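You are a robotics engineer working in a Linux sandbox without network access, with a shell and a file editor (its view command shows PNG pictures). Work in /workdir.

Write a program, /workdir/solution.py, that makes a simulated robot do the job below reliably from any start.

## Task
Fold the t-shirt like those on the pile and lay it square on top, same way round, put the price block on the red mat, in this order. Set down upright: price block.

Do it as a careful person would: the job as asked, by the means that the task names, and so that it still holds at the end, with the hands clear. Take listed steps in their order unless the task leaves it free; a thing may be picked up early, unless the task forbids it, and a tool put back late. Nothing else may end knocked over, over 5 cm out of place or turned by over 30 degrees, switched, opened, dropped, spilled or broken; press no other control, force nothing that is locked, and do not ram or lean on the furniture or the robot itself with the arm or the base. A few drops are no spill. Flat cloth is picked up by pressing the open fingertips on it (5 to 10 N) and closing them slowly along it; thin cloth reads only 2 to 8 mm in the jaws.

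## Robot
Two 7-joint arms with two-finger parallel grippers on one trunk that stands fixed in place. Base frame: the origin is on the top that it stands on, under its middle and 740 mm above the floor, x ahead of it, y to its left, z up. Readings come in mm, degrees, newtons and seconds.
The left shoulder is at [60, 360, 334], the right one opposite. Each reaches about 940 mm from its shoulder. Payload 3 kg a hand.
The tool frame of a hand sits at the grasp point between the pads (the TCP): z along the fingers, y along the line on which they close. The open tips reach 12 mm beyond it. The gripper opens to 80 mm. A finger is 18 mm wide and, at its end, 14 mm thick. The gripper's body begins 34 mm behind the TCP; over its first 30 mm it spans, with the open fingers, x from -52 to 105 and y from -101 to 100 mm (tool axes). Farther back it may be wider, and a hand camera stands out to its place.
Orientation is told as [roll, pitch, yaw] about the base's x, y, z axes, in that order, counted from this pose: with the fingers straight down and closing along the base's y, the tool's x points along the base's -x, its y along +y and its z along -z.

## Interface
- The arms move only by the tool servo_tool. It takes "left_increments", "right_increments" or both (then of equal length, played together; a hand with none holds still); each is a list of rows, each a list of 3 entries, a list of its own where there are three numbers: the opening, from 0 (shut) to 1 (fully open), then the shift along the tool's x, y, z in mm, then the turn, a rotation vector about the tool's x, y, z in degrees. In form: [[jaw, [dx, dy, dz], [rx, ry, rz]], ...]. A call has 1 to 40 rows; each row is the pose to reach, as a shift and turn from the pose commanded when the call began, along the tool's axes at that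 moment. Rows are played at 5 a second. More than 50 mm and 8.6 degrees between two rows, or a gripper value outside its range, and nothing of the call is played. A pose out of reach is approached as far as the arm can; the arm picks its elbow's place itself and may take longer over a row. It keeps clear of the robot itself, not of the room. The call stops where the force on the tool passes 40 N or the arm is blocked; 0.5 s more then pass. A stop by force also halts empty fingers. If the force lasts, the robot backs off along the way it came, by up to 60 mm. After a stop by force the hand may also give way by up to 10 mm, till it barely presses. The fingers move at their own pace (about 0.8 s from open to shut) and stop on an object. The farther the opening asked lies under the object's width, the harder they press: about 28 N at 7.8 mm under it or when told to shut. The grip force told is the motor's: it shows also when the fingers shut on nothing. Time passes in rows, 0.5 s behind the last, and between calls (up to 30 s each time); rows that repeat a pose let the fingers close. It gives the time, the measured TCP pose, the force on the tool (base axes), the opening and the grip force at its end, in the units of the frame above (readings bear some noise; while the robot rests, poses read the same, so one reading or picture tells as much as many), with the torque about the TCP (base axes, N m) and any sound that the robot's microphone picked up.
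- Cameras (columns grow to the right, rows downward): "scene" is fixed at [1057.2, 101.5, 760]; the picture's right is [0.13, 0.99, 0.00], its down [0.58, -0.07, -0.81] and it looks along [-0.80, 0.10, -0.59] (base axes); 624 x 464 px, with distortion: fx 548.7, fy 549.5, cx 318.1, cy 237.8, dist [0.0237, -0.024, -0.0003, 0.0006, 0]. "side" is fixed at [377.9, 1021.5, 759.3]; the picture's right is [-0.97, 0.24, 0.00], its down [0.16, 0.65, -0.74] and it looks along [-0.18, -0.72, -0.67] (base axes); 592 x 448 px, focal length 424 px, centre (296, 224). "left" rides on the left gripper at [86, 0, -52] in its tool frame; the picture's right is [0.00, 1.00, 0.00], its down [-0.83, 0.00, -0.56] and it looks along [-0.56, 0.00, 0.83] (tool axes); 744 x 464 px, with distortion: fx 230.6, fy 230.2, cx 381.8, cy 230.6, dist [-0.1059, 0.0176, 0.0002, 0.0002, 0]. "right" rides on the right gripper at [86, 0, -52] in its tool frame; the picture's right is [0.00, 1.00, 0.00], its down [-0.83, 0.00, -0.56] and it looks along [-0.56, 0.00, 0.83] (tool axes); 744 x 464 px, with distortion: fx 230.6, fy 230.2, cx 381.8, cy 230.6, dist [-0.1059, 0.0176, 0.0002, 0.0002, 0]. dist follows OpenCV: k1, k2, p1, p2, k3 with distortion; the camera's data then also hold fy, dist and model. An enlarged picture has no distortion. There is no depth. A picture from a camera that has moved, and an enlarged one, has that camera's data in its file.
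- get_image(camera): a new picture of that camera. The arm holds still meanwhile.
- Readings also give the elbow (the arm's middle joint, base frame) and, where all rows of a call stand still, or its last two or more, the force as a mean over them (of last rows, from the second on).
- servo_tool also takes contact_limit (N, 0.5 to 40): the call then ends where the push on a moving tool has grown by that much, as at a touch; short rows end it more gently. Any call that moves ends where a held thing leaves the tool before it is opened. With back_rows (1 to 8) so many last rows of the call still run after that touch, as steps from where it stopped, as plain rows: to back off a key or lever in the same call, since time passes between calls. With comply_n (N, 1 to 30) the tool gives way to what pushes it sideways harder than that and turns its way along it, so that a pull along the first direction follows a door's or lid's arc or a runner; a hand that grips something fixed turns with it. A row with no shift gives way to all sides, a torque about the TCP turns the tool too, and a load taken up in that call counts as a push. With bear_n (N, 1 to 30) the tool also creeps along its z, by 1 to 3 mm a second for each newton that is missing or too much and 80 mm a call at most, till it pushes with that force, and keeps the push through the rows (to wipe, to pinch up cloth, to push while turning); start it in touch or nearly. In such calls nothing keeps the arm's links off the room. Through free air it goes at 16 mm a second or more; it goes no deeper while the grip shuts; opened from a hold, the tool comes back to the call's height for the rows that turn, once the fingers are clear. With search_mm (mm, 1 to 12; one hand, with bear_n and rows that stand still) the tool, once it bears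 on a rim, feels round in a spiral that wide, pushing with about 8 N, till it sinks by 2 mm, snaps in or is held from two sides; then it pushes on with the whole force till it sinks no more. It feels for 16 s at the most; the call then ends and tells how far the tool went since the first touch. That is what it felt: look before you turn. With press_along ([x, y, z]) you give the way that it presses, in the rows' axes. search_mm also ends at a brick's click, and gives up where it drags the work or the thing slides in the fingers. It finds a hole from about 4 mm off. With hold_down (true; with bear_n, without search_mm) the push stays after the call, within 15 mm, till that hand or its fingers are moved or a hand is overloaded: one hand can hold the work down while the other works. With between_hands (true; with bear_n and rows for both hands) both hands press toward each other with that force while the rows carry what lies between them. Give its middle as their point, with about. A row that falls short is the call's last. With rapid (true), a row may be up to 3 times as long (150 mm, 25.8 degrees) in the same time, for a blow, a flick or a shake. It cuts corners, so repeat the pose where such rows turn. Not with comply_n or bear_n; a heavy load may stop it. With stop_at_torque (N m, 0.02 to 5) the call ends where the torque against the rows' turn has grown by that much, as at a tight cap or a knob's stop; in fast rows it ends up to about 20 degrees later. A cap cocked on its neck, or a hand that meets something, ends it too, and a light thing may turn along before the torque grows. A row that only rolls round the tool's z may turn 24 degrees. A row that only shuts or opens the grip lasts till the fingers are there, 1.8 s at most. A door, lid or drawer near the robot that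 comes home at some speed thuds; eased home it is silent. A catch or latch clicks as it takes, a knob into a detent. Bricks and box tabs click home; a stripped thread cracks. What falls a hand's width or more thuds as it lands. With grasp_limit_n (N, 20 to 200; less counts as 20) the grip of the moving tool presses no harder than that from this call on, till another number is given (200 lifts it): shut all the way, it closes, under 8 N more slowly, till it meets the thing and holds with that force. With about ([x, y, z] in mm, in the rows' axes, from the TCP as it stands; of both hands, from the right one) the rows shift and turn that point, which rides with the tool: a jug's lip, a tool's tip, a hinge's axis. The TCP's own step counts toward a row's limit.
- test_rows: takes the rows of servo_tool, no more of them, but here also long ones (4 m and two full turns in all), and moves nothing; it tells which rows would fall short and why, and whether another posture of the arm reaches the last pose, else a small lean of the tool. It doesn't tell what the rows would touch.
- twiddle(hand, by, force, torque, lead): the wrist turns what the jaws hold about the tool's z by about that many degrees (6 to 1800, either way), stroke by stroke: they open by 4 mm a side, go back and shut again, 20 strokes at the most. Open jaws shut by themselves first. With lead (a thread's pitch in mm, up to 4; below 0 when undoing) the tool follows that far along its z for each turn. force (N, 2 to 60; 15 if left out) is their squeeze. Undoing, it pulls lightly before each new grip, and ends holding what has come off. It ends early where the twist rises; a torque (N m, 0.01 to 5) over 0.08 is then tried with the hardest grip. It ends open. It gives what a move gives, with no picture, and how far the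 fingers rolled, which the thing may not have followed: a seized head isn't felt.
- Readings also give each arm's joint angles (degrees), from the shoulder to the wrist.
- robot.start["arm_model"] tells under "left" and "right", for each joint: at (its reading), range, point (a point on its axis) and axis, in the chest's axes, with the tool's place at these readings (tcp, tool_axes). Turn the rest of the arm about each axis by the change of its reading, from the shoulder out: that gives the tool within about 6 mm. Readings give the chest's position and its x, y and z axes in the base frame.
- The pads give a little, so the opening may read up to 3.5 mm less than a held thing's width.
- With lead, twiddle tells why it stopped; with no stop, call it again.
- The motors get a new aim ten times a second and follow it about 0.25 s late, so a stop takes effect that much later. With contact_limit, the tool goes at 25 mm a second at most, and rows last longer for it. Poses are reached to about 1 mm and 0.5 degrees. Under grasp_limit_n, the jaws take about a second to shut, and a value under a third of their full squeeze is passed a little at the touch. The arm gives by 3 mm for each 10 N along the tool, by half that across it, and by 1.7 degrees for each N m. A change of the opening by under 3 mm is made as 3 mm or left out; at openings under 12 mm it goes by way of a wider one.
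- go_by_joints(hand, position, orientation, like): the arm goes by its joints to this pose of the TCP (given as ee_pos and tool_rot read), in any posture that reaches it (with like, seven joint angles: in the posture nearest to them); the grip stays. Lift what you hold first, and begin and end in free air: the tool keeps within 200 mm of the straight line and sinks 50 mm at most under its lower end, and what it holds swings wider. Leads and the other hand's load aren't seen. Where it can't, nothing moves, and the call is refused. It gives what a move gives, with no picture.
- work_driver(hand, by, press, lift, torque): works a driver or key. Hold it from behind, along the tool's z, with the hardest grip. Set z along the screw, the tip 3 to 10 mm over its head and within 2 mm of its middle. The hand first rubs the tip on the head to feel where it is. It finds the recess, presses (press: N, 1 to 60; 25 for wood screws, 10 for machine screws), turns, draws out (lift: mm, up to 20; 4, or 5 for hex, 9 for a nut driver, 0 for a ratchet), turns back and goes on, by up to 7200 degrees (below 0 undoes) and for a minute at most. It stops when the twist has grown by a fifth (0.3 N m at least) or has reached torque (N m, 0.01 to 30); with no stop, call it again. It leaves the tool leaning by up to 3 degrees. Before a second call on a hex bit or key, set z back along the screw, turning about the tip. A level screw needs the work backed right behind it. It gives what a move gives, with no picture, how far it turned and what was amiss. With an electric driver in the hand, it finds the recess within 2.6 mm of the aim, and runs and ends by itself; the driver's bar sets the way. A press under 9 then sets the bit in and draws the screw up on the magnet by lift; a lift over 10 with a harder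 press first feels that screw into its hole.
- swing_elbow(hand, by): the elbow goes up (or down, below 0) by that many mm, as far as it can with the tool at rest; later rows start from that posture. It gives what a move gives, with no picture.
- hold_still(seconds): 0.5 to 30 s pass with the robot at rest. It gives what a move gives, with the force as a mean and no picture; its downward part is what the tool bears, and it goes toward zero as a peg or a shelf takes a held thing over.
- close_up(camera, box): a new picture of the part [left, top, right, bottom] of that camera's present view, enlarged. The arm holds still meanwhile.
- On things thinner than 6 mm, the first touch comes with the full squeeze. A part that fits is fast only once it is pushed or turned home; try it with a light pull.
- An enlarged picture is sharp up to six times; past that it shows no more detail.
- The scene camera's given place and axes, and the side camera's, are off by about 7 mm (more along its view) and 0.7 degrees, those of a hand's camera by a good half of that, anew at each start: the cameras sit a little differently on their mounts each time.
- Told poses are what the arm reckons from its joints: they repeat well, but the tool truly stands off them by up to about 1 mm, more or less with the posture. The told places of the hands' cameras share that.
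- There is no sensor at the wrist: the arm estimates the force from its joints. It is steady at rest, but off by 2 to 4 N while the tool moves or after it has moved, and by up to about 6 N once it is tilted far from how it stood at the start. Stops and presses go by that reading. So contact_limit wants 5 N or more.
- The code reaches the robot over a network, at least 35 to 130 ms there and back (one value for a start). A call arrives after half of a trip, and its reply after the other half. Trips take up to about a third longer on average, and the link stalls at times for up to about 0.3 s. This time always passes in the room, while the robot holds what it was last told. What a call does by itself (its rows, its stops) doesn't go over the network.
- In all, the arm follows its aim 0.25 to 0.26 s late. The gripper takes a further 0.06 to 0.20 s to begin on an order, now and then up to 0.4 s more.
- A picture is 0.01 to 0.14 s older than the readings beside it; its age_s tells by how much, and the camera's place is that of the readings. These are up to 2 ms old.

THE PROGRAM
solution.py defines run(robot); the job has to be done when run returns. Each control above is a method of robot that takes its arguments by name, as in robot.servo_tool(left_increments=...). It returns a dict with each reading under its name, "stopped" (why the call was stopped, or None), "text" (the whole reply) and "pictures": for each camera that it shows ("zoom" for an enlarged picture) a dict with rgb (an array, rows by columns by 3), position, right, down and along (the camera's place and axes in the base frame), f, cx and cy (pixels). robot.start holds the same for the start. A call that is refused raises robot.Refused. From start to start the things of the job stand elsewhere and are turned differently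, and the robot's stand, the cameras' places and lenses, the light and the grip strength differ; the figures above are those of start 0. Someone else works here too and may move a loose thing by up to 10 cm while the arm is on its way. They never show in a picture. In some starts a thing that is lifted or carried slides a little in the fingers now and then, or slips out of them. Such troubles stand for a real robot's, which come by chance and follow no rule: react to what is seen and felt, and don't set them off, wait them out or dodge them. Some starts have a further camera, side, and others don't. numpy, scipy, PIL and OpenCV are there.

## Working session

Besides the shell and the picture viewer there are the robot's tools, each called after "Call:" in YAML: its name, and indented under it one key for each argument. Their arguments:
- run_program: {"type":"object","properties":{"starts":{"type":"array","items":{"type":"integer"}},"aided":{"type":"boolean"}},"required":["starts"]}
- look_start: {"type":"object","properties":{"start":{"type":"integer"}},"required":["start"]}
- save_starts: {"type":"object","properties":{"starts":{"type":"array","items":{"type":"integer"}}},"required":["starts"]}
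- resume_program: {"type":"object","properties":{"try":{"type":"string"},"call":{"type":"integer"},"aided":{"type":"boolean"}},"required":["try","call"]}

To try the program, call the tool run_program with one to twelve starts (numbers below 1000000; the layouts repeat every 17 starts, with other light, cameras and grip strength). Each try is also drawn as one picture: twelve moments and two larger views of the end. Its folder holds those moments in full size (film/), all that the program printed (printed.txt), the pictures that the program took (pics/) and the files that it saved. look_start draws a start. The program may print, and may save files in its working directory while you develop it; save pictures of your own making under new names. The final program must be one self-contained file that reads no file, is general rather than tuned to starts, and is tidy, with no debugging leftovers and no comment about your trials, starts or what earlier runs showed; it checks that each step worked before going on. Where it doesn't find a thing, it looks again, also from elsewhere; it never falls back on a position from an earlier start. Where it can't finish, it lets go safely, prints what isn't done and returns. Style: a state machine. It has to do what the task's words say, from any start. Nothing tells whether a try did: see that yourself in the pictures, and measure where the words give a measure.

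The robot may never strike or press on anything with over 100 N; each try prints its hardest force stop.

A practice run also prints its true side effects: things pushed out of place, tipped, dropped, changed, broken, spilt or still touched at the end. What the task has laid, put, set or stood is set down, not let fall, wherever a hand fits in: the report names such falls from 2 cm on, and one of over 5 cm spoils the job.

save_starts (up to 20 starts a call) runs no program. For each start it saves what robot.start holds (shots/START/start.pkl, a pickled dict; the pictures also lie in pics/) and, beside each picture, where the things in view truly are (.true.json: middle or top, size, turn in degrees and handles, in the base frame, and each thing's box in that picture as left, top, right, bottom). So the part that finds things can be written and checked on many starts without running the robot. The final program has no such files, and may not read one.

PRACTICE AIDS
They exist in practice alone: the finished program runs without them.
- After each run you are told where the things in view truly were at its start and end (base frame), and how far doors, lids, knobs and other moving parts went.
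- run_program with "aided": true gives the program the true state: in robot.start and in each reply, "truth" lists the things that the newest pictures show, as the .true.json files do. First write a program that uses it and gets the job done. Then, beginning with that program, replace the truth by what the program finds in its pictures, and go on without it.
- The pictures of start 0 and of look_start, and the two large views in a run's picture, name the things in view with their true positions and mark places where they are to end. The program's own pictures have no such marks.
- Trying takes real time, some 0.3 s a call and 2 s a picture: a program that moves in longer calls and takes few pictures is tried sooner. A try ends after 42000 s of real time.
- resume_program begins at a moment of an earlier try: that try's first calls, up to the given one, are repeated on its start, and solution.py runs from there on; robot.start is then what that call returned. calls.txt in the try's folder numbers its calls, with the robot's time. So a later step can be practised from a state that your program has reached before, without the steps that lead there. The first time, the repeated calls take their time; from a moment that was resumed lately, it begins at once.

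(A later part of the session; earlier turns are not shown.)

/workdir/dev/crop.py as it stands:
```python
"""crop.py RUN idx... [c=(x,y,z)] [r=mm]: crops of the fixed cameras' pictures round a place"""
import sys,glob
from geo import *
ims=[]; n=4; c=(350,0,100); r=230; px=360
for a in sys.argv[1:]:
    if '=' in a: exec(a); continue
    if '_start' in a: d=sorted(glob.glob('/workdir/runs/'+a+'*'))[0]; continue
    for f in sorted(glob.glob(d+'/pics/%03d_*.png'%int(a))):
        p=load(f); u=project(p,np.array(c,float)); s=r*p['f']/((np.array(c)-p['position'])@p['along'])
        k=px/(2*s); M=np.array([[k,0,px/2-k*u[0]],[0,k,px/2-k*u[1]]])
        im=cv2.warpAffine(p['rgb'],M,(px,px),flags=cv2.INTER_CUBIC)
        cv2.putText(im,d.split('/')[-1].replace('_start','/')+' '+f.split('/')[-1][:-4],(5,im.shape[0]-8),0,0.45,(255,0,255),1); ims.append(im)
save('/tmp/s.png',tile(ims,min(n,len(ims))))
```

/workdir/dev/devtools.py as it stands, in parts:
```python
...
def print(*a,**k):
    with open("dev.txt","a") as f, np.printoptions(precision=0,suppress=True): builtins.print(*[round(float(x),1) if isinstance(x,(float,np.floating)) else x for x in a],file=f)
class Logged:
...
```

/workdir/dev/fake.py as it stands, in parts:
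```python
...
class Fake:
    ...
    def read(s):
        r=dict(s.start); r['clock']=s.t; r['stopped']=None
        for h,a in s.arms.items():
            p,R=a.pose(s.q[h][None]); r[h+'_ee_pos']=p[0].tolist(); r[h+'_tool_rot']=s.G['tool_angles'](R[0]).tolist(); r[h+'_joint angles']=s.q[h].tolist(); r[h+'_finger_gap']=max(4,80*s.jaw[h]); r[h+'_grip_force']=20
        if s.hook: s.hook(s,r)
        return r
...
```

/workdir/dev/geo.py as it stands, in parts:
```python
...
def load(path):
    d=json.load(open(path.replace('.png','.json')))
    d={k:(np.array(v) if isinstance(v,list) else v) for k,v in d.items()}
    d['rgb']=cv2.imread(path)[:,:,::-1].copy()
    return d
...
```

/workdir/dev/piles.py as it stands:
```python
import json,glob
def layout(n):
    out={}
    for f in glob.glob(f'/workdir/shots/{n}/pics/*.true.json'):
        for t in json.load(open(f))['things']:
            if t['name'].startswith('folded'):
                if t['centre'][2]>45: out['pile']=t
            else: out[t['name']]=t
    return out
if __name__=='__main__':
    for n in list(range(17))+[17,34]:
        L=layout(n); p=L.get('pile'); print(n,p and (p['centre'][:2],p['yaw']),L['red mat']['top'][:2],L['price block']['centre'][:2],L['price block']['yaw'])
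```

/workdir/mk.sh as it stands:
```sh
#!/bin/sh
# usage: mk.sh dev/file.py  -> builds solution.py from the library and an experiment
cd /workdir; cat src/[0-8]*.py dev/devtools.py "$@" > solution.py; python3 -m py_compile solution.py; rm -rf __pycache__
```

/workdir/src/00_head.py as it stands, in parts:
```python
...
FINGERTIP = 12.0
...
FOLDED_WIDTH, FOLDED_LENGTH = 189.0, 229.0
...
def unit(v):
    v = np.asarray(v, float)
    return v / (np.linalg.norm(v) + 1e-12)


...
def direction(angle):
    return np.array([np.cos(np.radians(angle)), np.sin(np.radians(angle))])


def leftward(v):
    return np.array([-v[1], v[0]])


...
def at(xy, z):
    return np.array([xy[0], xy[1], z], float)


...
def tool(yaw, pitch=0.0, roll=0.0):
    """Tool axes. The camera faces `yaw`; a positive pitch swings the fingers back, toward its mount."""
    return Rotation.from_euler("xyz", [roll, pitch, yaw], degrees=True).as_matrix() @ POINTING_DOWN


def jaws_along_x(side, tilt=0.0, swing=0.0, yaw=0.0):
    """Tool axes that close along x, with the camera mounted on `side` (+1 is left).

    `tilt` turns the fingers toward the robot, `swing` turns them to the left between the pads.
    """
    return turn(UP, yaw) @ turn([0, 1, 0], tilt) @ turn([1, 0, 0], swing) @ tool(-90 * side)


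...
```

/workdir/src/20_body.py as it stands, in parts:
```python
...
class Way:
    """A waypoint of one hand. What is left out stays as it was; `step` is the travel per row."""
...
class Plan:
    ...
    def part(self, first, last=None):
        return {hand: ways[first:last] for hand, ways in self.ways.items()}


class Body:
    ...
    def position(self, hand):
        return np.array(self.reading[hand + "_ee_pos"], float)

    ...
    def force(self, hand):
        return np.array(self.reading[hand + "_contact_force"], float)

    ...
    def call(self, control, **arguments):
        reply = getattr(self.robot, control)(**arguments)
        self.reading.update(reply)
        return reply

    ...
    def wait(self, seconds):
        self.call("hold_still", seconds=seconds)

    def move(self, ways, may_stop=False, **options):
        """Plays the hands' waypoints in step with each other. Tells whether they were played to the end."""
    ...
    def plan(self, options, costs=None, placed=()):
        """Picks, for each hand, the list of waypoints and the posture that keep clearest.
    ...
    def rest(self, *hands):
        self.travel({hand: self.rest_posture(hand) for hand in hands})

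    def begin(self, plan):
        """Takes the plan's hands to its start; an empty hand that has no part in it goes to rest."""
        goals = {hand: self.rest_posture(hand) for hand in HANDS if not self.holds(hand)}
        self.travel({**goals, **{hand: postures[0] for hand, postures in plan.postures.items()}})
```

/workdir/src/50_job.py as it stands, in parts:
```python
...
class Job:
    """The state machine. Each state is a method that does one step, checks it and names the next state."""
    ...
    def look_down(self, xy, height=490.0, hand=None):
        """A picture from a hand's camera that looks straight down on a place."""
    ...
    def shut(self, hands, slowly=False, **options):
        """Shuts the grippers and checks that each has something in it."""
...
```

View /tmp/s.png

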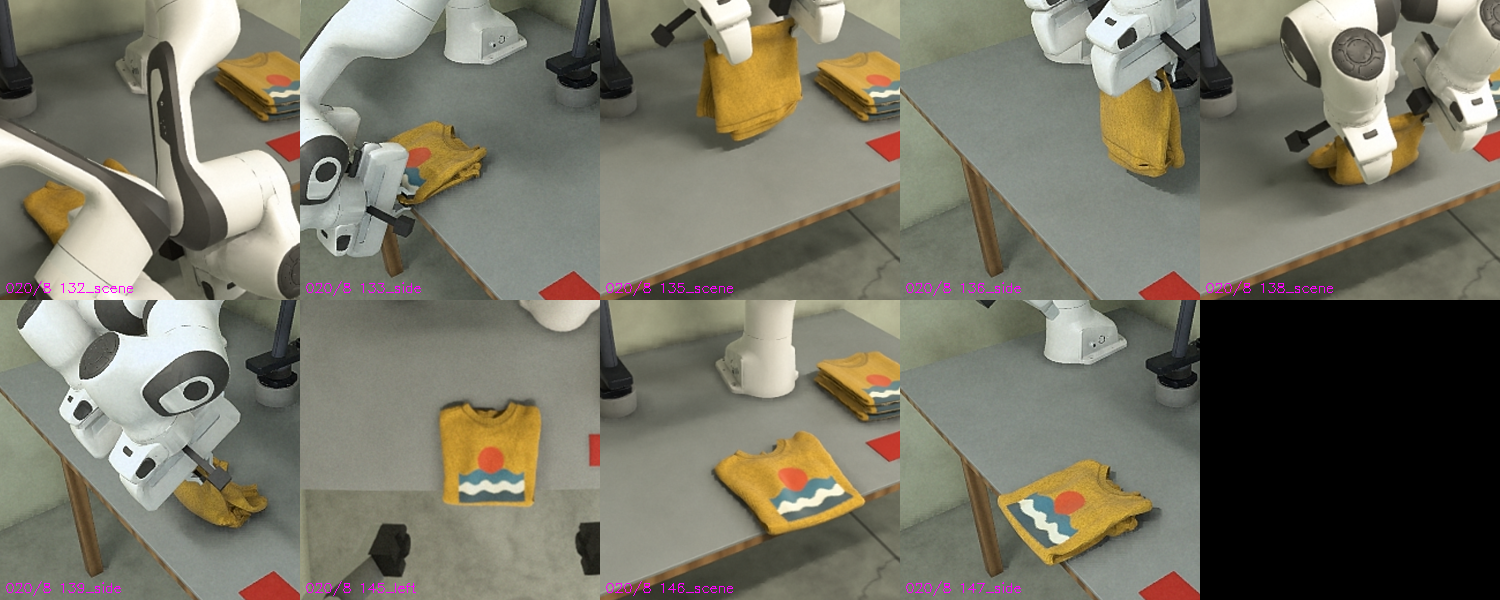

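```bash
cd /workdir && cat > dev/e16.py <<'E'
def things(b,cam="side"):
    cam=cam if cam in b.robot.start["pictures"] else "scene"
    b.call("get_image",camera=cam); b.call("get_image",camera="scene")
def slabs(b):
    t=b.call("get_image",camera="left")["truth"]
    out=[x for x in t if x["name"].startswith("folded")]
    print("  T",*["%s %s y%s t%s|"%(x["name"][:3],np.round(x.get("centre",x.get("top"))).astype(int).tolist(),x.get("yaw"),x.get("tilt")) for x in t if x["name"]!="yellow t-shirt"])
    return t
def run(robot):
    job=Job(Logged(robot)); b=job.body
    job.look_down(np.array([300.,600])); t=slabs(b)
    top=max((x for x in t if x["name"].startswith("folded")),key=lambda x:x["centre"][2]); mat=[x for x in t if x["name"]=="red mat"][0]
    edge=b.room.front_edge=mat["top"][0]+85
    m=np.array(mat["top"][:2])
    b.begin(b.plan({"left":[[Way(at(m+[0,-75],100),tool(0))]]}))
    b.move({"left":[Way(jaw=0),Way(at(m+[0,-75],22),step=20)]})
    b.move({"left":[Way(at(m+[0,-75],5),step=2)]},may_stop=True,contact_limit=6); z=b.position("left")[2]
    b.move({"left":[Way(at(m+[0,-75],z+2.0),rows=2)]})
    b.move({"left":[Way(at(m+[0,-48],z+2.0),step=2)]},may_stop=True,contact_limit=10); slabs(b)
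    b.move({"left":[Way(at(m+[0,-75],130),jaw=1.0)]})
    c=np.array(top["centre"][:2]); a=top["yaw"]-90; al=direction(a)
    spot=c+50*al
    p=b.plan({"left":[[Way(at(spot,130),tool(a+yaw,pitch*np.cos(np.radians(yaw)))),Way(at(spot,80)),Way(at(spot+40*al,74))] for yaw in (0,180) for pitch in (0,10,20,30)]},{"left":[0,3,6,9]*2})
    b.begin(p); b.move(p.part(1,2)); b.move({"left":[Way(rows=5)]},bear_n=6)
    here=b.position("left"); b.move({"left":[Way(here+at(40*al,0),step=5)]},bear_n=6); things(b)
    b.move({"left":[Way(b.position("left")+[0,0,80])]})
    job.look_down(np.array([300.,600])); slabs(b)
E
./mk.sh dev/e16.py
```

```text
(no output)
```

Call:
run_program:
  starts: [8,2]
  aided: true

```text
start 8: the program ran to its end; ended at 28 s after 21 calls; force stops 0; side effects: none; picture: runs/021_start8/film.png
truly, at the start (base frame, mm): yellow t-shirt middle [254.0, -52.0, 26.0], its own corners (two of the hem, then the upper outer ends) [[236.0, -47.0, 1.0], [276.0, -101.0, 1.0], [302.0, -134.0, 5.0], [180.0, 14.0, 1.0]], the middle of its top edge [268.0, -166.0, 1.0], 24% lying open; price block middle [396.0, 600.0, 18.0], turned 73.0 degrees; red mat top [397.0, 465.0, 3.0], turned 90.0 degrees; folded yellow t-shirt middle [212.0, 546.0, 52.0], turned 87.0 degrees; folded yellow t-shirt middle [208.0, 555.0, 31.0], turned 88.0 degrees; folded yellow t-shirt middle [203.0, 551.0, 10.0], turned 85.0 degrees
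truly, at the end (base frame, mm): yellow t-shirt middle [254.0, -52.0, 26.0], its own corners (two of the hem, then the upper outer ends) [[236.0, -47.0, 1.0], [276.0, -101.0, 1.0], [302.0, -134.0, 5.0], [180.0, 14.0, 1.0]], the middle of its top edge [268.0, -166.0, 1.0], 24% lying open; price block middle [396.0, 600.0, 18.0], turned 73.0 degrees; red mat top [397.0, 465.0, 3.0], turned 90.0 degrees; folded yellow t-shirt middle [236.0, 545.0, 52.0], turned 87.0 degrees; folded yellow t-shirt middle [230.0, 554.0, 31.0], turned 88.0 degrees; folded yellow t-shirt middle [224.0, 550.0, 10.0], turned 85.0 degrees

start 2: the program ran to its end; ended at 29 s after 21 calls; force stops 0; side effects: none; picture: runs/021_start2/film.png
truly, at the start (base frame, mm): yellow t-shirt middle [146.0, 8.0, 26.0], its own corners (two of the hem, then the upper outer ends) [[132.0, 21.0, 1.0], [140.0, -46.0, 1.0], [146.0, -87.0, 5.0], [115.0, 102.0, 1.0]], the middle of its top edge [100.0, -98.0, 1.0], 24% lying open; price block middle [277.0, 688.0, 18.0], turned -33.0 degrees; red mat top [347.0, 565.0, 3.0], turned 90.0 degrees; folded yellow t-shirt middle [64.0, 597.0, 52.0], turned 91.0 degrees; folded yellow t-shirt middle [58.0, 603.0, 31.0], turned 92.0 degrees; folded yellow t-shirt middle [55.0, 599.0, 10.0], turned 89.0 degrees
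truly, at the end (base frame, mm): yellow t-shirt middle [146.0, 8.0, 26.0], its own corners (two of the hem, then the upper outer ends) [[132.0, 21.0, 1.0], [140.0, -46.0, 1.0], [146.0, -87.0, 5.0], [115.0, 102.0, 1.0]], the middle of its top edge [100.0, -98.0, 1.0], 24% lying open; price block middle [277.0, 688.0, 18.0], turned -33.0 degrees; red mat top [347.0, 565.0, 3.0], turned 90.0 degrees; folded yellow t-shirt middle [93.0, 598.0, 52.0], turned 91.0 degrees; folded yellow t-shirt middle [86.0, 603.0, 31.0], turned 92.0 degrees
```

```bash
cd /workdir && for d in runs/021*; do echo $d; cut -c1-230 $d/dev.txt; done
```

```text
runs/021_start2
  #1 go_by t=2 (+2.0, real 1) L [342, 600, 399] [0, 34, 0] F[-1, -1, -1] gap 80.0/0.0 
  #2 go_by t=4 (+2.4, real 1) R [460, -361, 360] [0, 0, 0] F[0, 0, 0] gap 80.0/0.1 
  T pri [277, 688, 18] y-33.0 t0| red [347, 565, 3] y90.0 tNone| fol [64, 597, 52] y91.0 t0|
PLAN run 12 {'l': 0} l.joint4=11@[346, 490, 99]
  #5 go_by t=7 (+2.8, real 1) L [347, 490, 99] [0, 0, 0] F[1, -1, 0] gap 80.0/0.0 
  #6 servo t=10 (+2.7, real 2) L [347, 490, 22] [0, 0, 0] F[1, -2, -1] gap 0.0/17.4 
  #7 servo t=12 (+2.0, real 1) L [347, 490, 12] [0, 0, 0] F[0, -1, 0] gap 0.0/17.2 STOP stopped in row 7 (left hand): the force on the tool changed by as much as was asked; the commanded pose now li
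  #8 servo t=13 (+1.0, real 1) L [347, 490, 14] [0, 0, 0] F[1, -1, -1] gap 0.0/17.9 
  #9 servo t=15 (+2.5, real 2) L [347, 502, 14] [0, 0, 0] F[0, -3, 0] gap 0.0/17.3 STOP stopped in row 9 (left hand): the force on the tool changed by as much as was asked; the commanded pose now li
  T pri [277, 688, 18] y-33.0 t0| red [347, 565, 3] y90.0 tNone| fol [58, 603, 31] y92.0 t0| fol [64, 597, 52] y91.0 t0| fol [55, 599, 10] y89.0 t0|
  #11 servo t=17 (+2.0, real 1) L [347, 489, 130] [0, 0, 0] F[0, -1, 0] gap 79.8/0.1 
PLAN run 5 {'l': 3} l.joint4=4@[113, 597, 129]
  #12 go_by t=21 (+3.2, real 2) L [114, 597, 130] [0, 30, 1] F[0, -2, 0] gap 79.8/0.1 
  #13 servo t=22 (+1.0, real 1) L [113, 598, 80] [0, 30, 1] F[-1, -1, -1] gap 79.8/0.0 
  #14 servo t=23 (+1.5, real 2) L [110, 598, 74] [0, 30, 1] F[-2, -1, -1] gap 79.8/0.1 
  #15 servo t=26 (+2.4, real 5) L [144, 599, 70] [0, 30, 1] F[-10, -2, 19] gap 79.8/0.1 
  #18 servo t=27 (+1.1, real 2) L [146, 599, 146] [0, 30, 1] F[-1, -2, -1] gap 79.8/0.1 
  #19 go_by t=29 (+2.2, real 2) L [342, 600, 399] [0, 34, 0] F[-2, -2, -1] gap 79.8/0.1 
  T pri [277, 688, 18] y-33.0 t0| red [347, 565, 3] y90.0 tNone| fol [93, 598, 52] y91.0 t0| fol [86, 603, 31] y92.0 t0|
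runs/021_start8
  #1 go_by t=2 (+1.7, real 1) L [342, 600, 399] [0, 34, 0] F[1, 0, 2] gap 80.0/0.2 
  #2 go_by t=4 (+2.4, real 1) R [460, -361, 360] [0, 0, 0] F[0, 1, 0] gap 80.0/0.2 
  T pri [396, 600, 18] y73.0 t0| red [397, 465, 3] y90.0 tNone| fol [212, 546, 52] y87.0 t0| fol [208, 555, 31] y88.0 t0| fol [203, 551, 10] y85.0 t0|
PLAN run 22 {'l': 0}
  #5 go_by t=7 (+3.2, real 2) L [397, 390, 100] [0, 0, 0] F[-1, 2, 1] gap 80.0/0.0 
  #6 servo t=10 (+2.5, real 1) L [397, 391, 22] [0, 0, 0] F[1, 2, 2] gap 0.0/25.2 
  #7 servo t=12 (+1.9, real 1) L [397, 391, 12] [0, 0, 0] F[0, 2, 3] gap 0.0/25.7 STOP stopped in row 7 (left hand): the force on the tool changed by as much as was asked; the commanded pose now li
  #8 servo t=13 (+1.0, real 1) L [398, 389, 14] [0, 0, 0] F[0, 0, 0] gap 0.0/25.8 
  #9 servo t=15 (+2.6, real 2) L [397, 402, 14] [0, 0, 0] F[-1, 0, 0] gap 0.0/26.1 STOP stopped in row 10 (left hand): the force on the tool changed by as much as was asked; the commanded pose now l
  T pri [396, 600, 18] y73.0 t0| red [397, 465, 3] y90.0 tNone| fol [212, 546, 52] y87.0 t0| fol [208, 555, 31] y88.0 t0| fol [203, 551, 10] y85.0 t0|
  #11 servo t=17 (+1.8, real 1) L [398, 390, 130] [0, 0, 0] F[1, 0, 2] gap 79.8/0.1 
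PLAN run 35 {'l': 3}
  #12 go_by t=20 (+3.0, real 2) L [261, 543, 130] [0, 30, -3] F[0, 0, 1] gap 79.8/0.1 
  #13 servo t=21 (+1.0, real 1) L [262, 544, 81] [0, 30, -3] F[-1, 0, 1] gap 79.8/0.2 
  #14 servo t=23 (+1.5, real 2) L [259, 543, 76] [0, 30, -3] F[0, 0, 3] gap 79.8/0.2 
  #15 servo t=25 (+2.2, real 5) L [294, 542, 71] [0, 30, -3] F[-7, 3, 15] gap 79.8/0.0 
  #18 servo t=26 (+1.2, real 2) L [295, 542, 148] [0, 30, -3] F[-1, 1, 1] gap 79.8/0.1 
  #19 go_by t=28 (+1.8, real 2) L [342, 600, 399] [0, 34, 0] F[-1, 1, 0] gap 79.8/0.0 
  T pri [396, 600, 18] y73.0 t0| red [397, 465, 3] y90.0 tNone| fol [236, 545, 52] y87.0 t0| fol [230, 554, 31] y88.0 t0| fol [224, 550, 10] y85.0 t0|
```

```bash
cd /workdir && python3 - <<'E'
s=open('dev/e16.py').read()
s=s[:s.index('    m=np.array(mat["top"][:2])')]+'''    m=np.array(mat["top"][:2])
    c=np.array(top["centre"][:2]); a=top["yaw"]-90; al=direction(a)
    spot=c+150*al
    p=b.plan({"left":[[Way(at(spot,130),tool(a+yaw,pitch*np.cos(np.radians(yaw)))),Way(at(spot,59)),Way(at(spot-50*al,59),step=5)] for yaw in (0,180) for pitch in (0,10,20,30)]},{"left":[0,3,6,9]*2})
    b.begin(p); b.move(p.part(1)); b.move({"left":[Way(at(spot,150))]}); job.look_down(np.array([300.,600])); slabs(b)
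    spot=c+30*al; go=unit(m-c)
    p=b.plan({"left":[[Way(at(spot,130),tool(a+yaw,pitch*np.cos(np.radians(yaw)))),Way(at(spot,80)),Way(at(spot+180*go,74))] for yaw in (0,180) for pitch in (0,10,20,30)]},{"left":[0,3,6,9]*2})
    b.begin(p); b.move(p.part(1,2)); b.move({"left":[Way(rows=5)]},bear_n=6)
    for k in range(5):
        here=b.position("left"); b.move({"left":[Way(here+at(35*go,0),step=5)]},bear_n=6,may_stop=True); slabs(b)
    things(b)
    b.move({"left":[Way(b.position("left")+[0,0,80])]})
    job.look_down(np.array([300.,600])); slabs(b)
'''
open('dev/e17.py','w').write(s)
E
./mk.sh dev/e17.py
```

```text
(no output)
```

Call:
run_program:
  starts: [1,16]
  aided: true

```text
start 1: the program ran to its end; ended at 32 s after 29 calls; force stops 0; side effects: shop tees was pushed out of place; shop tees was pushed out of place; picture: runs/022_start1/film.png
truly, at the start (base frame, mm): yellow t-shirt middle [241.0, 34.0, 26.0], its own corners (two of the hem, then the upper outer ends) [[223.0, 40.0, 1.0], [257.0, -17.0, 1.0], [280.0, -53.0, 5.0], [174.0, 107.0, 1.0]], the middle of its top edge [242.0, -81.0, 1.0], 24% lying open; price block middle [311.0, 762.0, 18.0], turned -114.0 degrees; red mat top [347.0, 565.0, 3.0], turned 90.0 degrees; folded yellow t-shirt middle [192.0, 558.0, 52.0], turned 96.0 degrees; folded yellow t-shirt middle [185.0, 559.0, 31.0], turned 97.0 degrees; folded yellow t-shirt middle [180.0, 554.0, 10.0], turned 94.0 degrees
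truly, at the end (base frame, mm): yellow t-shirt middle [241.0, 34.0, 26.0], its own corners (two of the hem, then the upper outer ends) [[223.0, 40.0, 1.0], [257.0, -17.0, 1.0], [280.0, -53.0, 5.0], [174.0, 107.0, 1.0]], the middle of its top edge [242.0, -81.0, 1.0], 24% lying open; price block middle [311.0, 762.0, 18.0], turned -114.0 degrees; red mat top [347.0, 565.0, 3.0], turned 90.0 degrees; folded yellow t-shirt middle [319.0, 563.0, 48.0], turned 94.0 degrees; folded yellow t-shirt middle [252.0, 563.0, 22.0], turned 96.0 degrees; folded yellow t-shirt middle [190.0, 557.0, 10.0], turned 93.0 degrees

start 16: the program ran to its end; ended at 32 s after 29 calls; force stops 0; side effects: shop tees was pushed out of place; shop tees was pushed out of place; picture: runs/022_start16/film.png
truly, at the start (base frame, mm): yellow t-shirt middle [290.0, -196.0, 26.0], its own corners (two of the hem, then the upper outer ends) [[274.0, -185.0, 1.0], [293.0, -249.0, 1.0], [305.0, -289.0, 5.0], [244.0, -108.0, 1.0]], the middle of its top edge [262.0, -307.0, 1.0], 24% lying open; price block middle [334.0, 724.0, 18.0], turned 92.0 degrees; red mat top [397.0, 465.0, 3.0], turned 90.0 degrees; folded yellow t-shirt middle [178.0, 539.0, 52.0], turned 78.0 degrees; folded yellow t-shirt middle [177.0, 554.0, 31.0], turned 79.0 degrees; folded yellow t-shirt middle [171.0, 547.0, 10.0], turned 77.0 degrees
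truly, at the end (base frame, mm): yellow t-shirt middle [290.0, -196.0, 26.0], its own corners (two of the hem, then the upper outer ends) [[274.0, -185.0, 1.0], [293.0, -249.0, 1.0], [305.0, -289.0, 5.0], [244.0, -108.0, 1.0]], the middle of its top edge [262.0, -307.0, 1.0], 24% lying open; price block middle [334.0, 724.0, 18.0], turned 92.0 degrees; red mat top [397.0, 465.0, 3.0], turned 90.0 degrees; folded yellow t-shirt middle [304.0, 493.0, 54.0], turned 78.0 degrees; folded yellow t-shirt middle [301.0, 509.0, 23.0], turned 80.0 degrees; folded yellow t-shirt middle [242.0, 518.0, 10.0], turned 80.0 degrees
```

```bash
cd /workdir && for d in runs/022*; do echo $d; grep -v go_by $d/dev.txt | sed 's/pri [^|]*|//; s/red [^|]*|//' | cut -c1-170; done
```

```text
runs/022_start1
  T   fol [192, 558, 52] y96.0 t0| fol [185, 559, 31] y97.0 t0| fol [180, 554, 10] y94.0 t0|
PLAN run 35 {'l': 2}
  #6 servo t=10 (+2.9, real 3) L [292, 568, 58] [0, 20, 6] F[-1, 2, -1] gap 80.2/0.1 
  #7 servo t=11 (+1.3, real 1) L [341, 573, 150] [0, 20, 6] F[0, 0, -2] gap 80.2/0.0 
  T   fol [169, 555, 52] y96.0 t0| fol [185, 559, 31] y97.0 t0| fol [180, 554, 10] y94.0 t0|
PLAN run 29 {'l': 3}
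  #12 servo t=17 (+0.9, real 1) L [222, 561, 80] [0, 30, 6] F[-1, 0, -1] gap 80.2/0.1 
  #13 servo t=19 (+1.6, real 2) L [218, 560, 74] [0, 30, 6] F[1, 0, 0] gap 80.2/0.0 
  #14 servo t=21 (+2.0, real 5) L [246, 562, 71] [0, 31, 6] F[-12, 0, 18] gap 80.2/0.0 
  T   fol [199, 560, 31] y97.0 t0| fol [190, 556, 49] y96.0 t0| fol [192, 555, 10] y94.0 t0|
  #16 servo t=23 (+2.1, real 5) L [281, 564, 71] [0, 31, 6] F[-11, 0, 20] gap 80.2/0.0 
  T   fol [225, 558, 49] y96.0 t0| fol [226, 561, 31] y97.0 t0| fol [192, 555, 10] y94.0 t0|
  #18 servo t=25 (+2.0, real 4) L [320, 566, 70] [0, 30, 6] F[-3, -1, 6] gap 80.2/0.1 
  T   fol [261, 561, 64] y95.0 t16| fol [252, 563, 23] y96.0 t1| fol [191, 557, 10] y94.0 t0|
  #20 servo t=27 (+2.0, real 4) L [349, 567, 61] [0, 30, 6] F[-2, 1, 6] gap 80.2/0.1 
  T   fol [290, 562, 55] y95.0 t16| fol [252, 564, 23] y96.0 t1| fol [191, 557, 10] y94.0 t0|
  #22 servo t=29 (+2.0, real 4) L [380, 568, 53] [0, 30, 6] F[1, -1, 2] gap 80.2/0.1 
  T   fol [321, 564, 50] y94.0 t20| fol [252, 563, 22] y96.0 t1| fol [190, 557, 10] y93.0 t0|
  #26 servo t=30 (+1.2, real 1) L [379, 567, 132] [0, 30, 6] F[0, 0, -1] gap 80.2/0.0 
  T   fol [319, 563, 48] y94.0 t15| fol [252, 563, 22] y96.0 t1| fol [190, 557, 10] y93.0 t0|
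runs/022_start16
  T   fol [178, 539, 52] y78.0 t0| fol [177, 554, 31] y79.0 t0| fol [171, 547, 10] y77.0 t0|
PLAN run 35 {'l': 3}
  #6 servo t=10 (+2.9, real 3) L [277, 518, 59] [0, 30, -12] F[0, -1, 0] gap 80.0/0.0 
  #7 servo t=11 (+1.4, real 1) L [325, 507, 151] [0, 30, -12] F[-1, 0, -1] gap 80.0/0.0 
  T   fol [155, 545, 52] y78.0 t0| fol [177, 554, 31] y79.0 t0| fol [170, 547, 10] y77.0 t0|
PLAN run 5 {'l': 3} l.joint4=5@[207, 532, 129]
  #12 servo t=17 (+0.9, real 1) L [207, 533, 80] [0, 30, -12] F[-1, -1, -1] gap 80.0/0.0 
  #13 servo t=19 (+1.7, real 2) L [204, 533, 75] [0, 30, -12] F[-1, -1, 2] gap 80.0/0.0 
  #14 servo t=21 (+2.0, real 5) L [230, 524, 71] [0, 30, -12] F[-12, 2, 20] gap 80.0/0.1 
  T   fol [196, 547, 31] y79.0 t0| fol [174, 538, 48] y78.0 t0| fol [189, 541, 10] y77.0 t0|
  #16 servo t=23 (+2.0, real 4) L [264, 512, 71] [0, 30, -12] F[-8, 2, 17] gap 80.0/0.0 
  T   fol [230, 536, 31] y79.0 t0| fol [209, 526, 49] y78.0 t0| fol [224, 529, 10] y77.0 t0|
  #18 servo t=25 (+2.0, real 4) L [295, 502, 71] [0, 31, -12] F[-16, 7, 21] gap 80.0/0.1 
  T   fol [251, 528, 31] y79.0 t0| fol [239, 517, 48] y78.0 t0| fol [244, 522, 10] y77.0 t0|
  #20 servo t=27 (+2.0, real 5) L [328, 490, 71] [0, 31, -12] F[-13, 8, 23] gap 80.0/0.2 
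  T   fol [272, 504, 50] y78.0 t1| fol [275, 518, 32] y80.0 t1| fol [244, 521, 11] y77.0 t1|
  #22 servo t=29 (+2.0, real 4) L [365, 477, 70] [0, 30, -12] F[-3, 1, 5] gap 80.0/0.1 
  T   fol [308, 492, 62] y78.0 t16| fol [301, 509, 22] y80.0 t1| fol [242, 518, 10] y80.0 t0|
  #26 servo t=30 (+1.2, real 2) L [365, 477, 149] [0, 30, -12] F[0, 1, -1] gap 80.0/0.1 
  T   fol [304, 493, 54] y78.0 t1| fol [301, 509, 23] y80.0 t1| fol [242, 518, 10] y80.0 t0|
```

```bash
cd /workdir/dev && ls ../runs/022_start1/pics/*.png ../runs/022_start16/pics/*.png | xargs -n1 basename | tr '\n' ' '; python3 - <<'E'
import glob,subprocess
a=[]
for s in (1,16):
    fs=[f.split('/')[-1] for f in sorted(glob.glob('/workdir/runs/022_start%d/pics/*.png'%s)) if 'left' not in f and 'right' not in f][-2:]
    a+=['022_start%d'%s if s==16 else '022_start1/']+[f[:3] for f in fs]
print(a)
subprocess.run(['python3','crop.py','c=(260,550,30)','r=200','n=2','px=520']+a)
E
```

```text
000_left.png 000_right.png 000_scene.png 000_side.png 003_left.png 004_left.png 011_left.png 012_left.png 018_left.png 020_left.png 023_left.png 025_left.png 027_left.png 028_side.png 029_scene.png 032_left.png 033_left.png 000_left.png 000_right.png 000_scene.png 000_side.png 004_left.png 005_left.png 011_left.png 012_left.png 018_left.png 021_left.png 023_left.png 025_left.png 028_left.png 029_side.png 030_scene.png 033_left.png 034_left.png ['022_start1/', '028', '029', '022_start16', '029', '030']
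```

View /tmp/s.png

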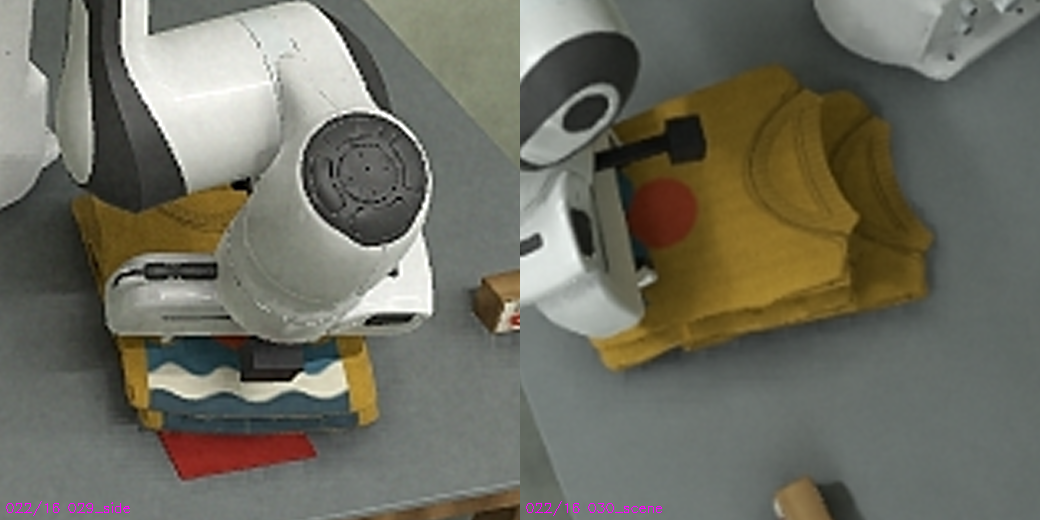

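```bash
cd /workdir/dev && python3 - <<'E'
import pickle,json
from lib import *
f=open('/workdir/runs/022_start1/log.pkl','rb'); L=[]
try:
    while 1: L.append(pickle.load(f))
except EOFError: pass
for i in (8,14,18,27):
    for k in range(i,len(L)):
        if L[k][0]=='get_image': break
    for x in L[k][2].get('truth',[]):
        if x['name'].startswith('fold'): print(k,{a:b for a,b in x.items() if a not in('name','box')})
E
ls ../runs/022_start1/film; python3 crop.py 'c=(260,550,30)' r=200 n=2 px=520 022_start1/ 028 029
```

```text
8 {'centre': [169.0, 555.0, 52.0], 'size': [189.0, 229.0, 21.0], 'yaw': 96.0, 'tilt': 0, 'foot_top_z': [42.0, 62.0]}
8 {'centre': [185.0, 559.0, 31.0], 'size': [189.0, 229.0, 21.0], 'yaw': 97.0, 'tilt': 0, 'foot_top_z': [18.0, 43.0]}
8 {'centre': [180.0, 554.0, 10.0], 'size': [189.0, 229.0, 21.0], 'yaw': 94.0, 'tilt': 0, 'foot_top_z': [-2.0, 22.0]}
14 {'centre': [199.0, 560.0, 31.0], 'size': [189.0, 229.0, 21.0], 'yaw': 97.0, 'tilt': 0, 'foot_top_z': [18.0, 43.0]}
14 {'centre': [190.0, 556.0, 49.0], 'size': [189.0, 229.0, 21.0], 'yaw': 96.0, 'tilt': 0, 'foot_top_z': [38.0, 59.0]}
14 {'centre': [192.0, 555.0, 10.0], 'size': [189.0, 229.0, 21.0], 'yaw': 94.0, 'tilt': 0, 'foot_top_z': [-2.0, 22.0]}
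18 {'centre': [261.0, 561.0, 64.0], 'size': [189.0, 229.0, 21.0], 'yaw': 95.0, 'tilt': 16, 'foot_top_z': [22.0, 105.0]}
18 {'centre': [252.0, 563.0, 23.0], 'size': [189.0, 229.0, 21.0], 'yaw': 96.0, 'tilt': 1, 'foot_top_z': [-3.0, 48.0]}
18 {'centre': [191.0, 557.0, 10.0], 'size': [189.0, 229.0, 21.0], 'yaw': 94.0, 'tilt': 0, 'foot_top_z': [-2.0, 22.0]}
27 {'centre': [319.0, 563.0, 48.0], 'size': [189.0, 229.0, 21.0], 'yaw': 94.0, 'tilt': 15, 'foot_top_z': [7.0, 89.0]}
27 {'centre': [252.0, 563.0, 22.0], 'size': [189.0, 229.0, 21.0], 'yaw': 96.0, 'tilt': 1, 'foot_top_z': [-4.0, 48.0]}
27 {'centre': [190.0, 557.0, 10.0], 'size': [189.0, 229.0, 21.0], 'yaw': 93.0, 'tilt': 0, 'foot_top_z': [-2.0, 22.0]}
00_0s.png
01_7s.png
02_7s.png
03_13s.png
04_13s.png
05_19s.png
06_19s.png
07_25s.png
08_25s.png
09_29s.png
10_29s.png
11_32s.pngTraceback (most recent call last):
  File "/workdir/dev/crop.py", line 13, in <module>
    save('/tmp/s.png',tile(ims,min(n,len(ims))))
                      ~~~~^^^^^^^^^^^^^^^^^^^^^
  File "/workdir/dev/geo.py", line 32, in tile
    h=max(i.shape[0] for i in ims); w=max(i.shape[1] for i in ims)
ValueError: max() iterable argument is empty
```

View /workdir/runs/022_start1/film.png

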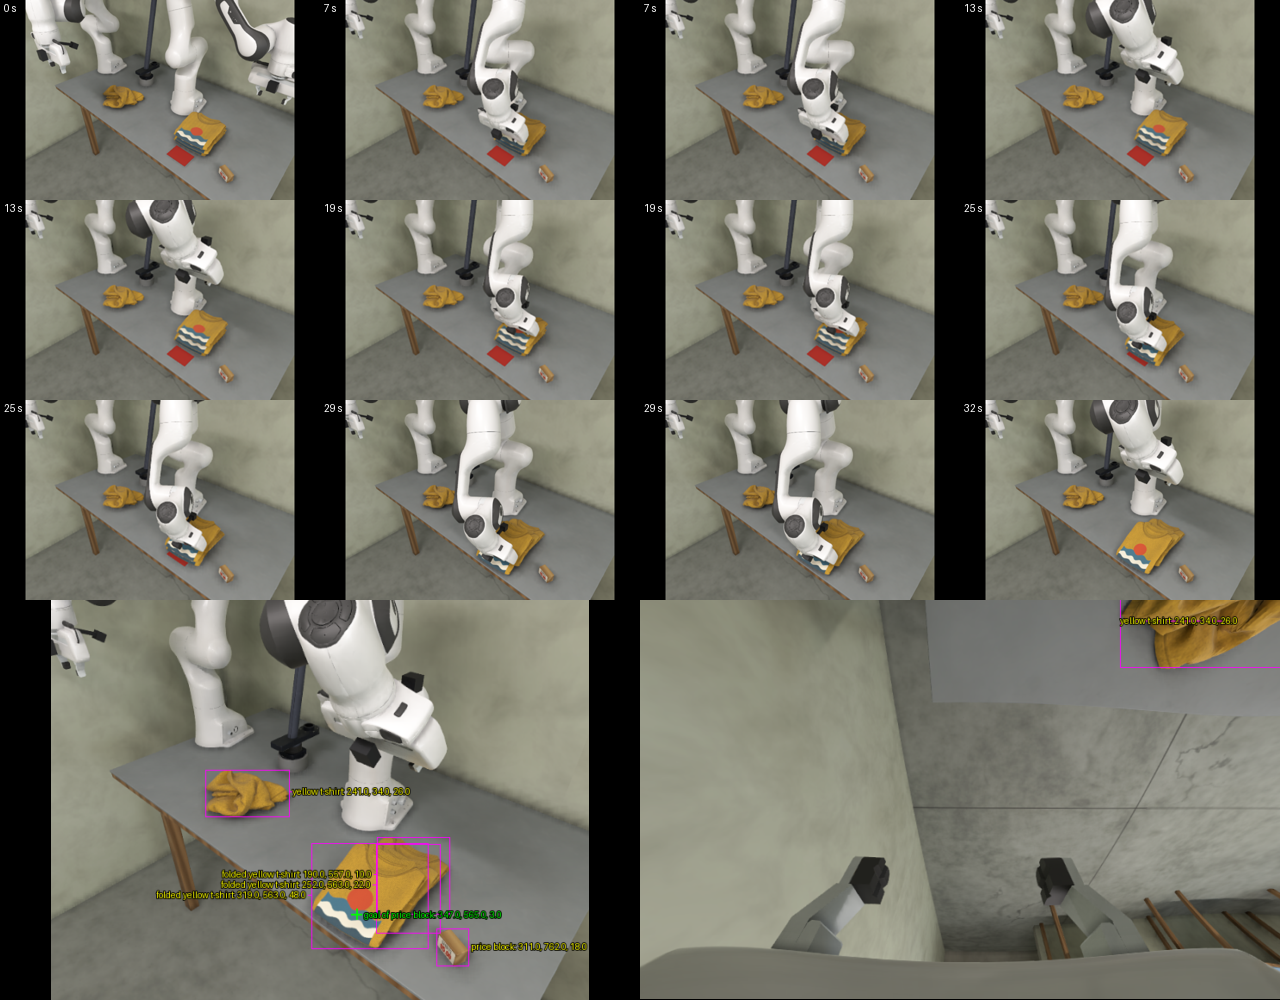

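```bash
cd /workdir && cat > src/45_slab.py <<'E'
# ---------------------------------------------------------------------------- carrying a folded shirt

class Slab:
    """A folded shirt that lies at height `base`, and the poses of a hand that holds it by its fold.

    The lower finger reaches `depth` under the fold and tips the shirt up about its collar end.
    """

    TIPPED = 15.0

    def __init__(self, centre, angle, base):
        self.centre, self.angle, self.base = np.array(centre, float), angle, base
        self.along = direction(angle)

    def way(self, side, tipped, slope, opening, depth, shift=(0, 0, 0), **more):
        """`slope` is that of the fingers, `shift` is along the shirt, across it and upward."""
        axes = jaws_along_x(side, 90 - slope, 0, self.angle)
        x, z = FOLDED_LENGTH * direction(tipped)
        fold = at(self.centre + (x - FOLDED_LENGTH / 2 + shift[0]) * self.along + shift[1] * leftward(self.along),
                  self.base + z + shift[2])
        upward = axes[:, 1] * np.sign(axes[2, 1])
        return Way(fold + (depth - FINGERTIP) * axes[:, 2] + opening / 2 * upward, axes, **more)

    def hook(self, side, slope, depth, thickness):
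        """Open fingers go under the fold and tip the shirt so far that shutting them does the rest."""
        held = self.way(side, self.TIPPED, self.TIPPED, thickness, depth + 4)
        return [self.way(side, 0, slope, 80, depth, (55, 0, 90), jaw=1.0), self.way(side, 0, slope, 80, depth, (45, 0, -3)),
                self.way(side, 0, slope, 80, depth, (0, 0, -3), step=12),
                self.way(side, 4, (slope + self.TIPPED) / 2, 80, depth + 2, step=8), Way(held.position, held.axes, step=8)]

    def held(self, side, opening, depth, lift, tipped=TIPPED, forward=0.0, **more):
        return self.way(side, tipped, tipped, opening, depth, (forward, 0, lift), **more)

    def release(self, side, opening, depth, rest):
        """The collar end is set down, then the lower finger lets the fold down to `rest` degrees and slides out."""
        return [self.held(side, opening, depth, 30, step=20), self.held(side, opening, depth, 0, step=10),
                Way(jaw=0.6), Way(jaw=0.8), Way(jaw=1.0, rows=2), self.way(side, (7 + rest) / 2, 26, 80, 18, step=6),
                self.way(side, rest, 33, 80, 8, step=5), self.way(side, rest / 2, 33, 80, -15, step=5),
                self.way(side, 0, 33, 80, -15, (25, 0, 110))]


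E
cat > dev/e18.py <<'E'
def slabs(b,cam="left"):
    t=b.call("get_image",camera=cam)["truth"]
    print("  T",*["%s y%s t%s %s|"%(np.round(x["centre"]).astype(int).tolist(),x.get("yaw"),x.get("tilt"),x["foot_top_z"]) for x in t if x["name"].startswith("folded")])
    return t
def things(b):
    for c in ("scene","side"):
        if c in b.robot.start["pictures"]: slabs(b,c)
def top_of(t,base=42):
    x=min((x for x in t if x["name"].startswith("folded")),key=lambda x:abs(x["centre"][2]-base-10.5))
    return Slab(x["centre"][:2],x["yaw"]-90,base)
def run(robot):
    job=Job(Logged(robot)); b=job.body
    job.look_down(np.array([260.,600])); t=slabs(b); home=top_of(t)
    edge=b.room.front_edge=[x for x in t if x["name"]=="red mat"][0]["top"][0]+85
    options,costs=[],[]
    for offset,swing,tilt,side in itertools.product((0,25,50,70),(0,12,24),(0,-10,10),(-1,1)):
        if side>0 and swing>12: continue
        axes=jaws_along_x(side,tilt,-swing,home.angle)
        contact=-FOLDED_LENGTH/2*home.along+offset*leftward(home.along); go=unit(-contact); go=go/(go@home.along)
        def way(d,z,**more): return Way(at(home.centre+contact-14*home.along+d*go,z)-FINGERTIP*axes[:,2],axes,**more)
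        options.append([way(-14,110,jaw=0),way(-14,51,step=20),way(40,51,step=8),way(30,51),way(30,120)]); costs.append(0.2*offset+0.2*swing+0.2*abs(tilt))
    p=b.plan({"left":options},{"left":costs}); b.begin(p); b.move({"left":[Way(jaw=0,rows=3)]}); b.move(p.ways)
    job.look_down(np.array([260.,600])); s=top_of(slabs(b))
    desk=Slab([edge+40-FOLDED_LENGTH/2,215],0,0)
    def ferry(side,a,z,t,d,rest):
        mid=Slab([edge-160,420],(a.angle+z.angle)/4,42); up=lambda s:42-s.base
        return [a.held(side,t,d,up(a)+55,10,step=12),mid.held(side,t,d,65,8,step=25),z.held(side,t,d,up(z)+55,10,step=25)]+z.release(side,t,d,rest)
    p=b.plan({"left":[s.hook(side,45,28,21)+ferry(side,s,desk,21,32,0) for side in (1,-1)]})
    b.begin(p); b.move(p.part(0,3)); things(b); b.move(p.part(3,5)); job.shut(["left"]); things(b); b.move(p.part(5,6)); b.wait(1); print(b.force("left"),b.reading["left_ft_torque"]); things(b)
    b.move(p.part(6,10)); things(b); b.move(p.part(10)); job.look_down(desk.centre); s=top_of(slabs(b),0)
    p=b.plan({"left":[s.hook(side,18,24,21)+ferry(side,s,home,21,28,3) for side in (1,-1)]})
    b.begin(p); b.move(p.part(0,5)); job.shut(["left"]); b.move(p.part(5,10)); things(b); b.move(p.part(10)); job.look_down(np.array([260.,600])); slabs(b)
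E
./mk.sh dev/e18.py; sed -n 1,40p dev/fakeA.py
```

```text
"""fakeA.py N EDGE: runs the states with made-up sightings, to check the kinematics"""
from fake import *
from piles import layout
G={}; exec(open('/workdir/solution.py').read(),G); G['print']=print; g=type('g',(),G)
n=int(sys.argv[1]); edge=float(sys.argv[2]); L=layout(n or 17); os.chdir('/tmp')
f=Fake(G,n); f.room.front_edge=edge; job=g.Job(f); job.edge=job.body.room.front_edge=edge
def rect(c,a,l,w):
    v=g.direction(a); u=g.leftward(v); return np.array([np.array(c)+i*l/2*v+j*w/2*u for i,j in ((1,1),(1,-1),(-1,-1),(-1,1))])
def patch(*polys):
    grid=g.Grid((0,600),(-650,400)); m=np.zeros(grid.xy.shape[:2],np.uint8)
    for p in polys: g.cv2.fillPoly(m,[((p-grid.origin)/2)[:,::-1].astype(np.int32)],1)
    return g.Patch(grid,m>0)
pile=g.Box(rect(L['pile']['centre'][:2],L['pile']['yaw']-90,229,189),L['pile']['yaw']-90); job.pile=pile
G['find_pile']=lambda *a:pile
t=L['yellow t-shirt']; c=np.array(t['centre'][:2]); s3=np.array(t['own_corners'][3][:2]); o=g.unit(s3-c)
G['find_lobes']=lambda *a:[(s3+32*o,o)]
G['find_hanging_tips']=lambda p,h:[h+[-30,-30,-430],h+[40,-60,-420]] if not hasattr(job,'spun') else [h+[20,45,-430],h+[-40,20,-420]]
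sp=job.spin
def spin(*a): job.spun=1; sp(*a)
job.spin=spin
hem=edge-338-35
shapes={'lift_sleeve':patch(rect(c,0,200,220)),'lay_flat':patch(rect((280,-20),-8,200,295)),'fold_sides':patch(rect((hem+210,0),0,420,312),rect((hem+310,0),0,120,410)),'fold_in_half':patch(rect((hem+210,0),0,420,186)),'stack':patch(rect((edge+22-109,0),0,218,186))}
job.shirt_place=np.array([280.,0]); job.feel_front_edge(edge,250.)
state=job.lift_sleeve
while state:
    G['find_shirt']=lambda *a,k=state.__name__:shapes[k]
    state=state()
print('time',f.t)
```

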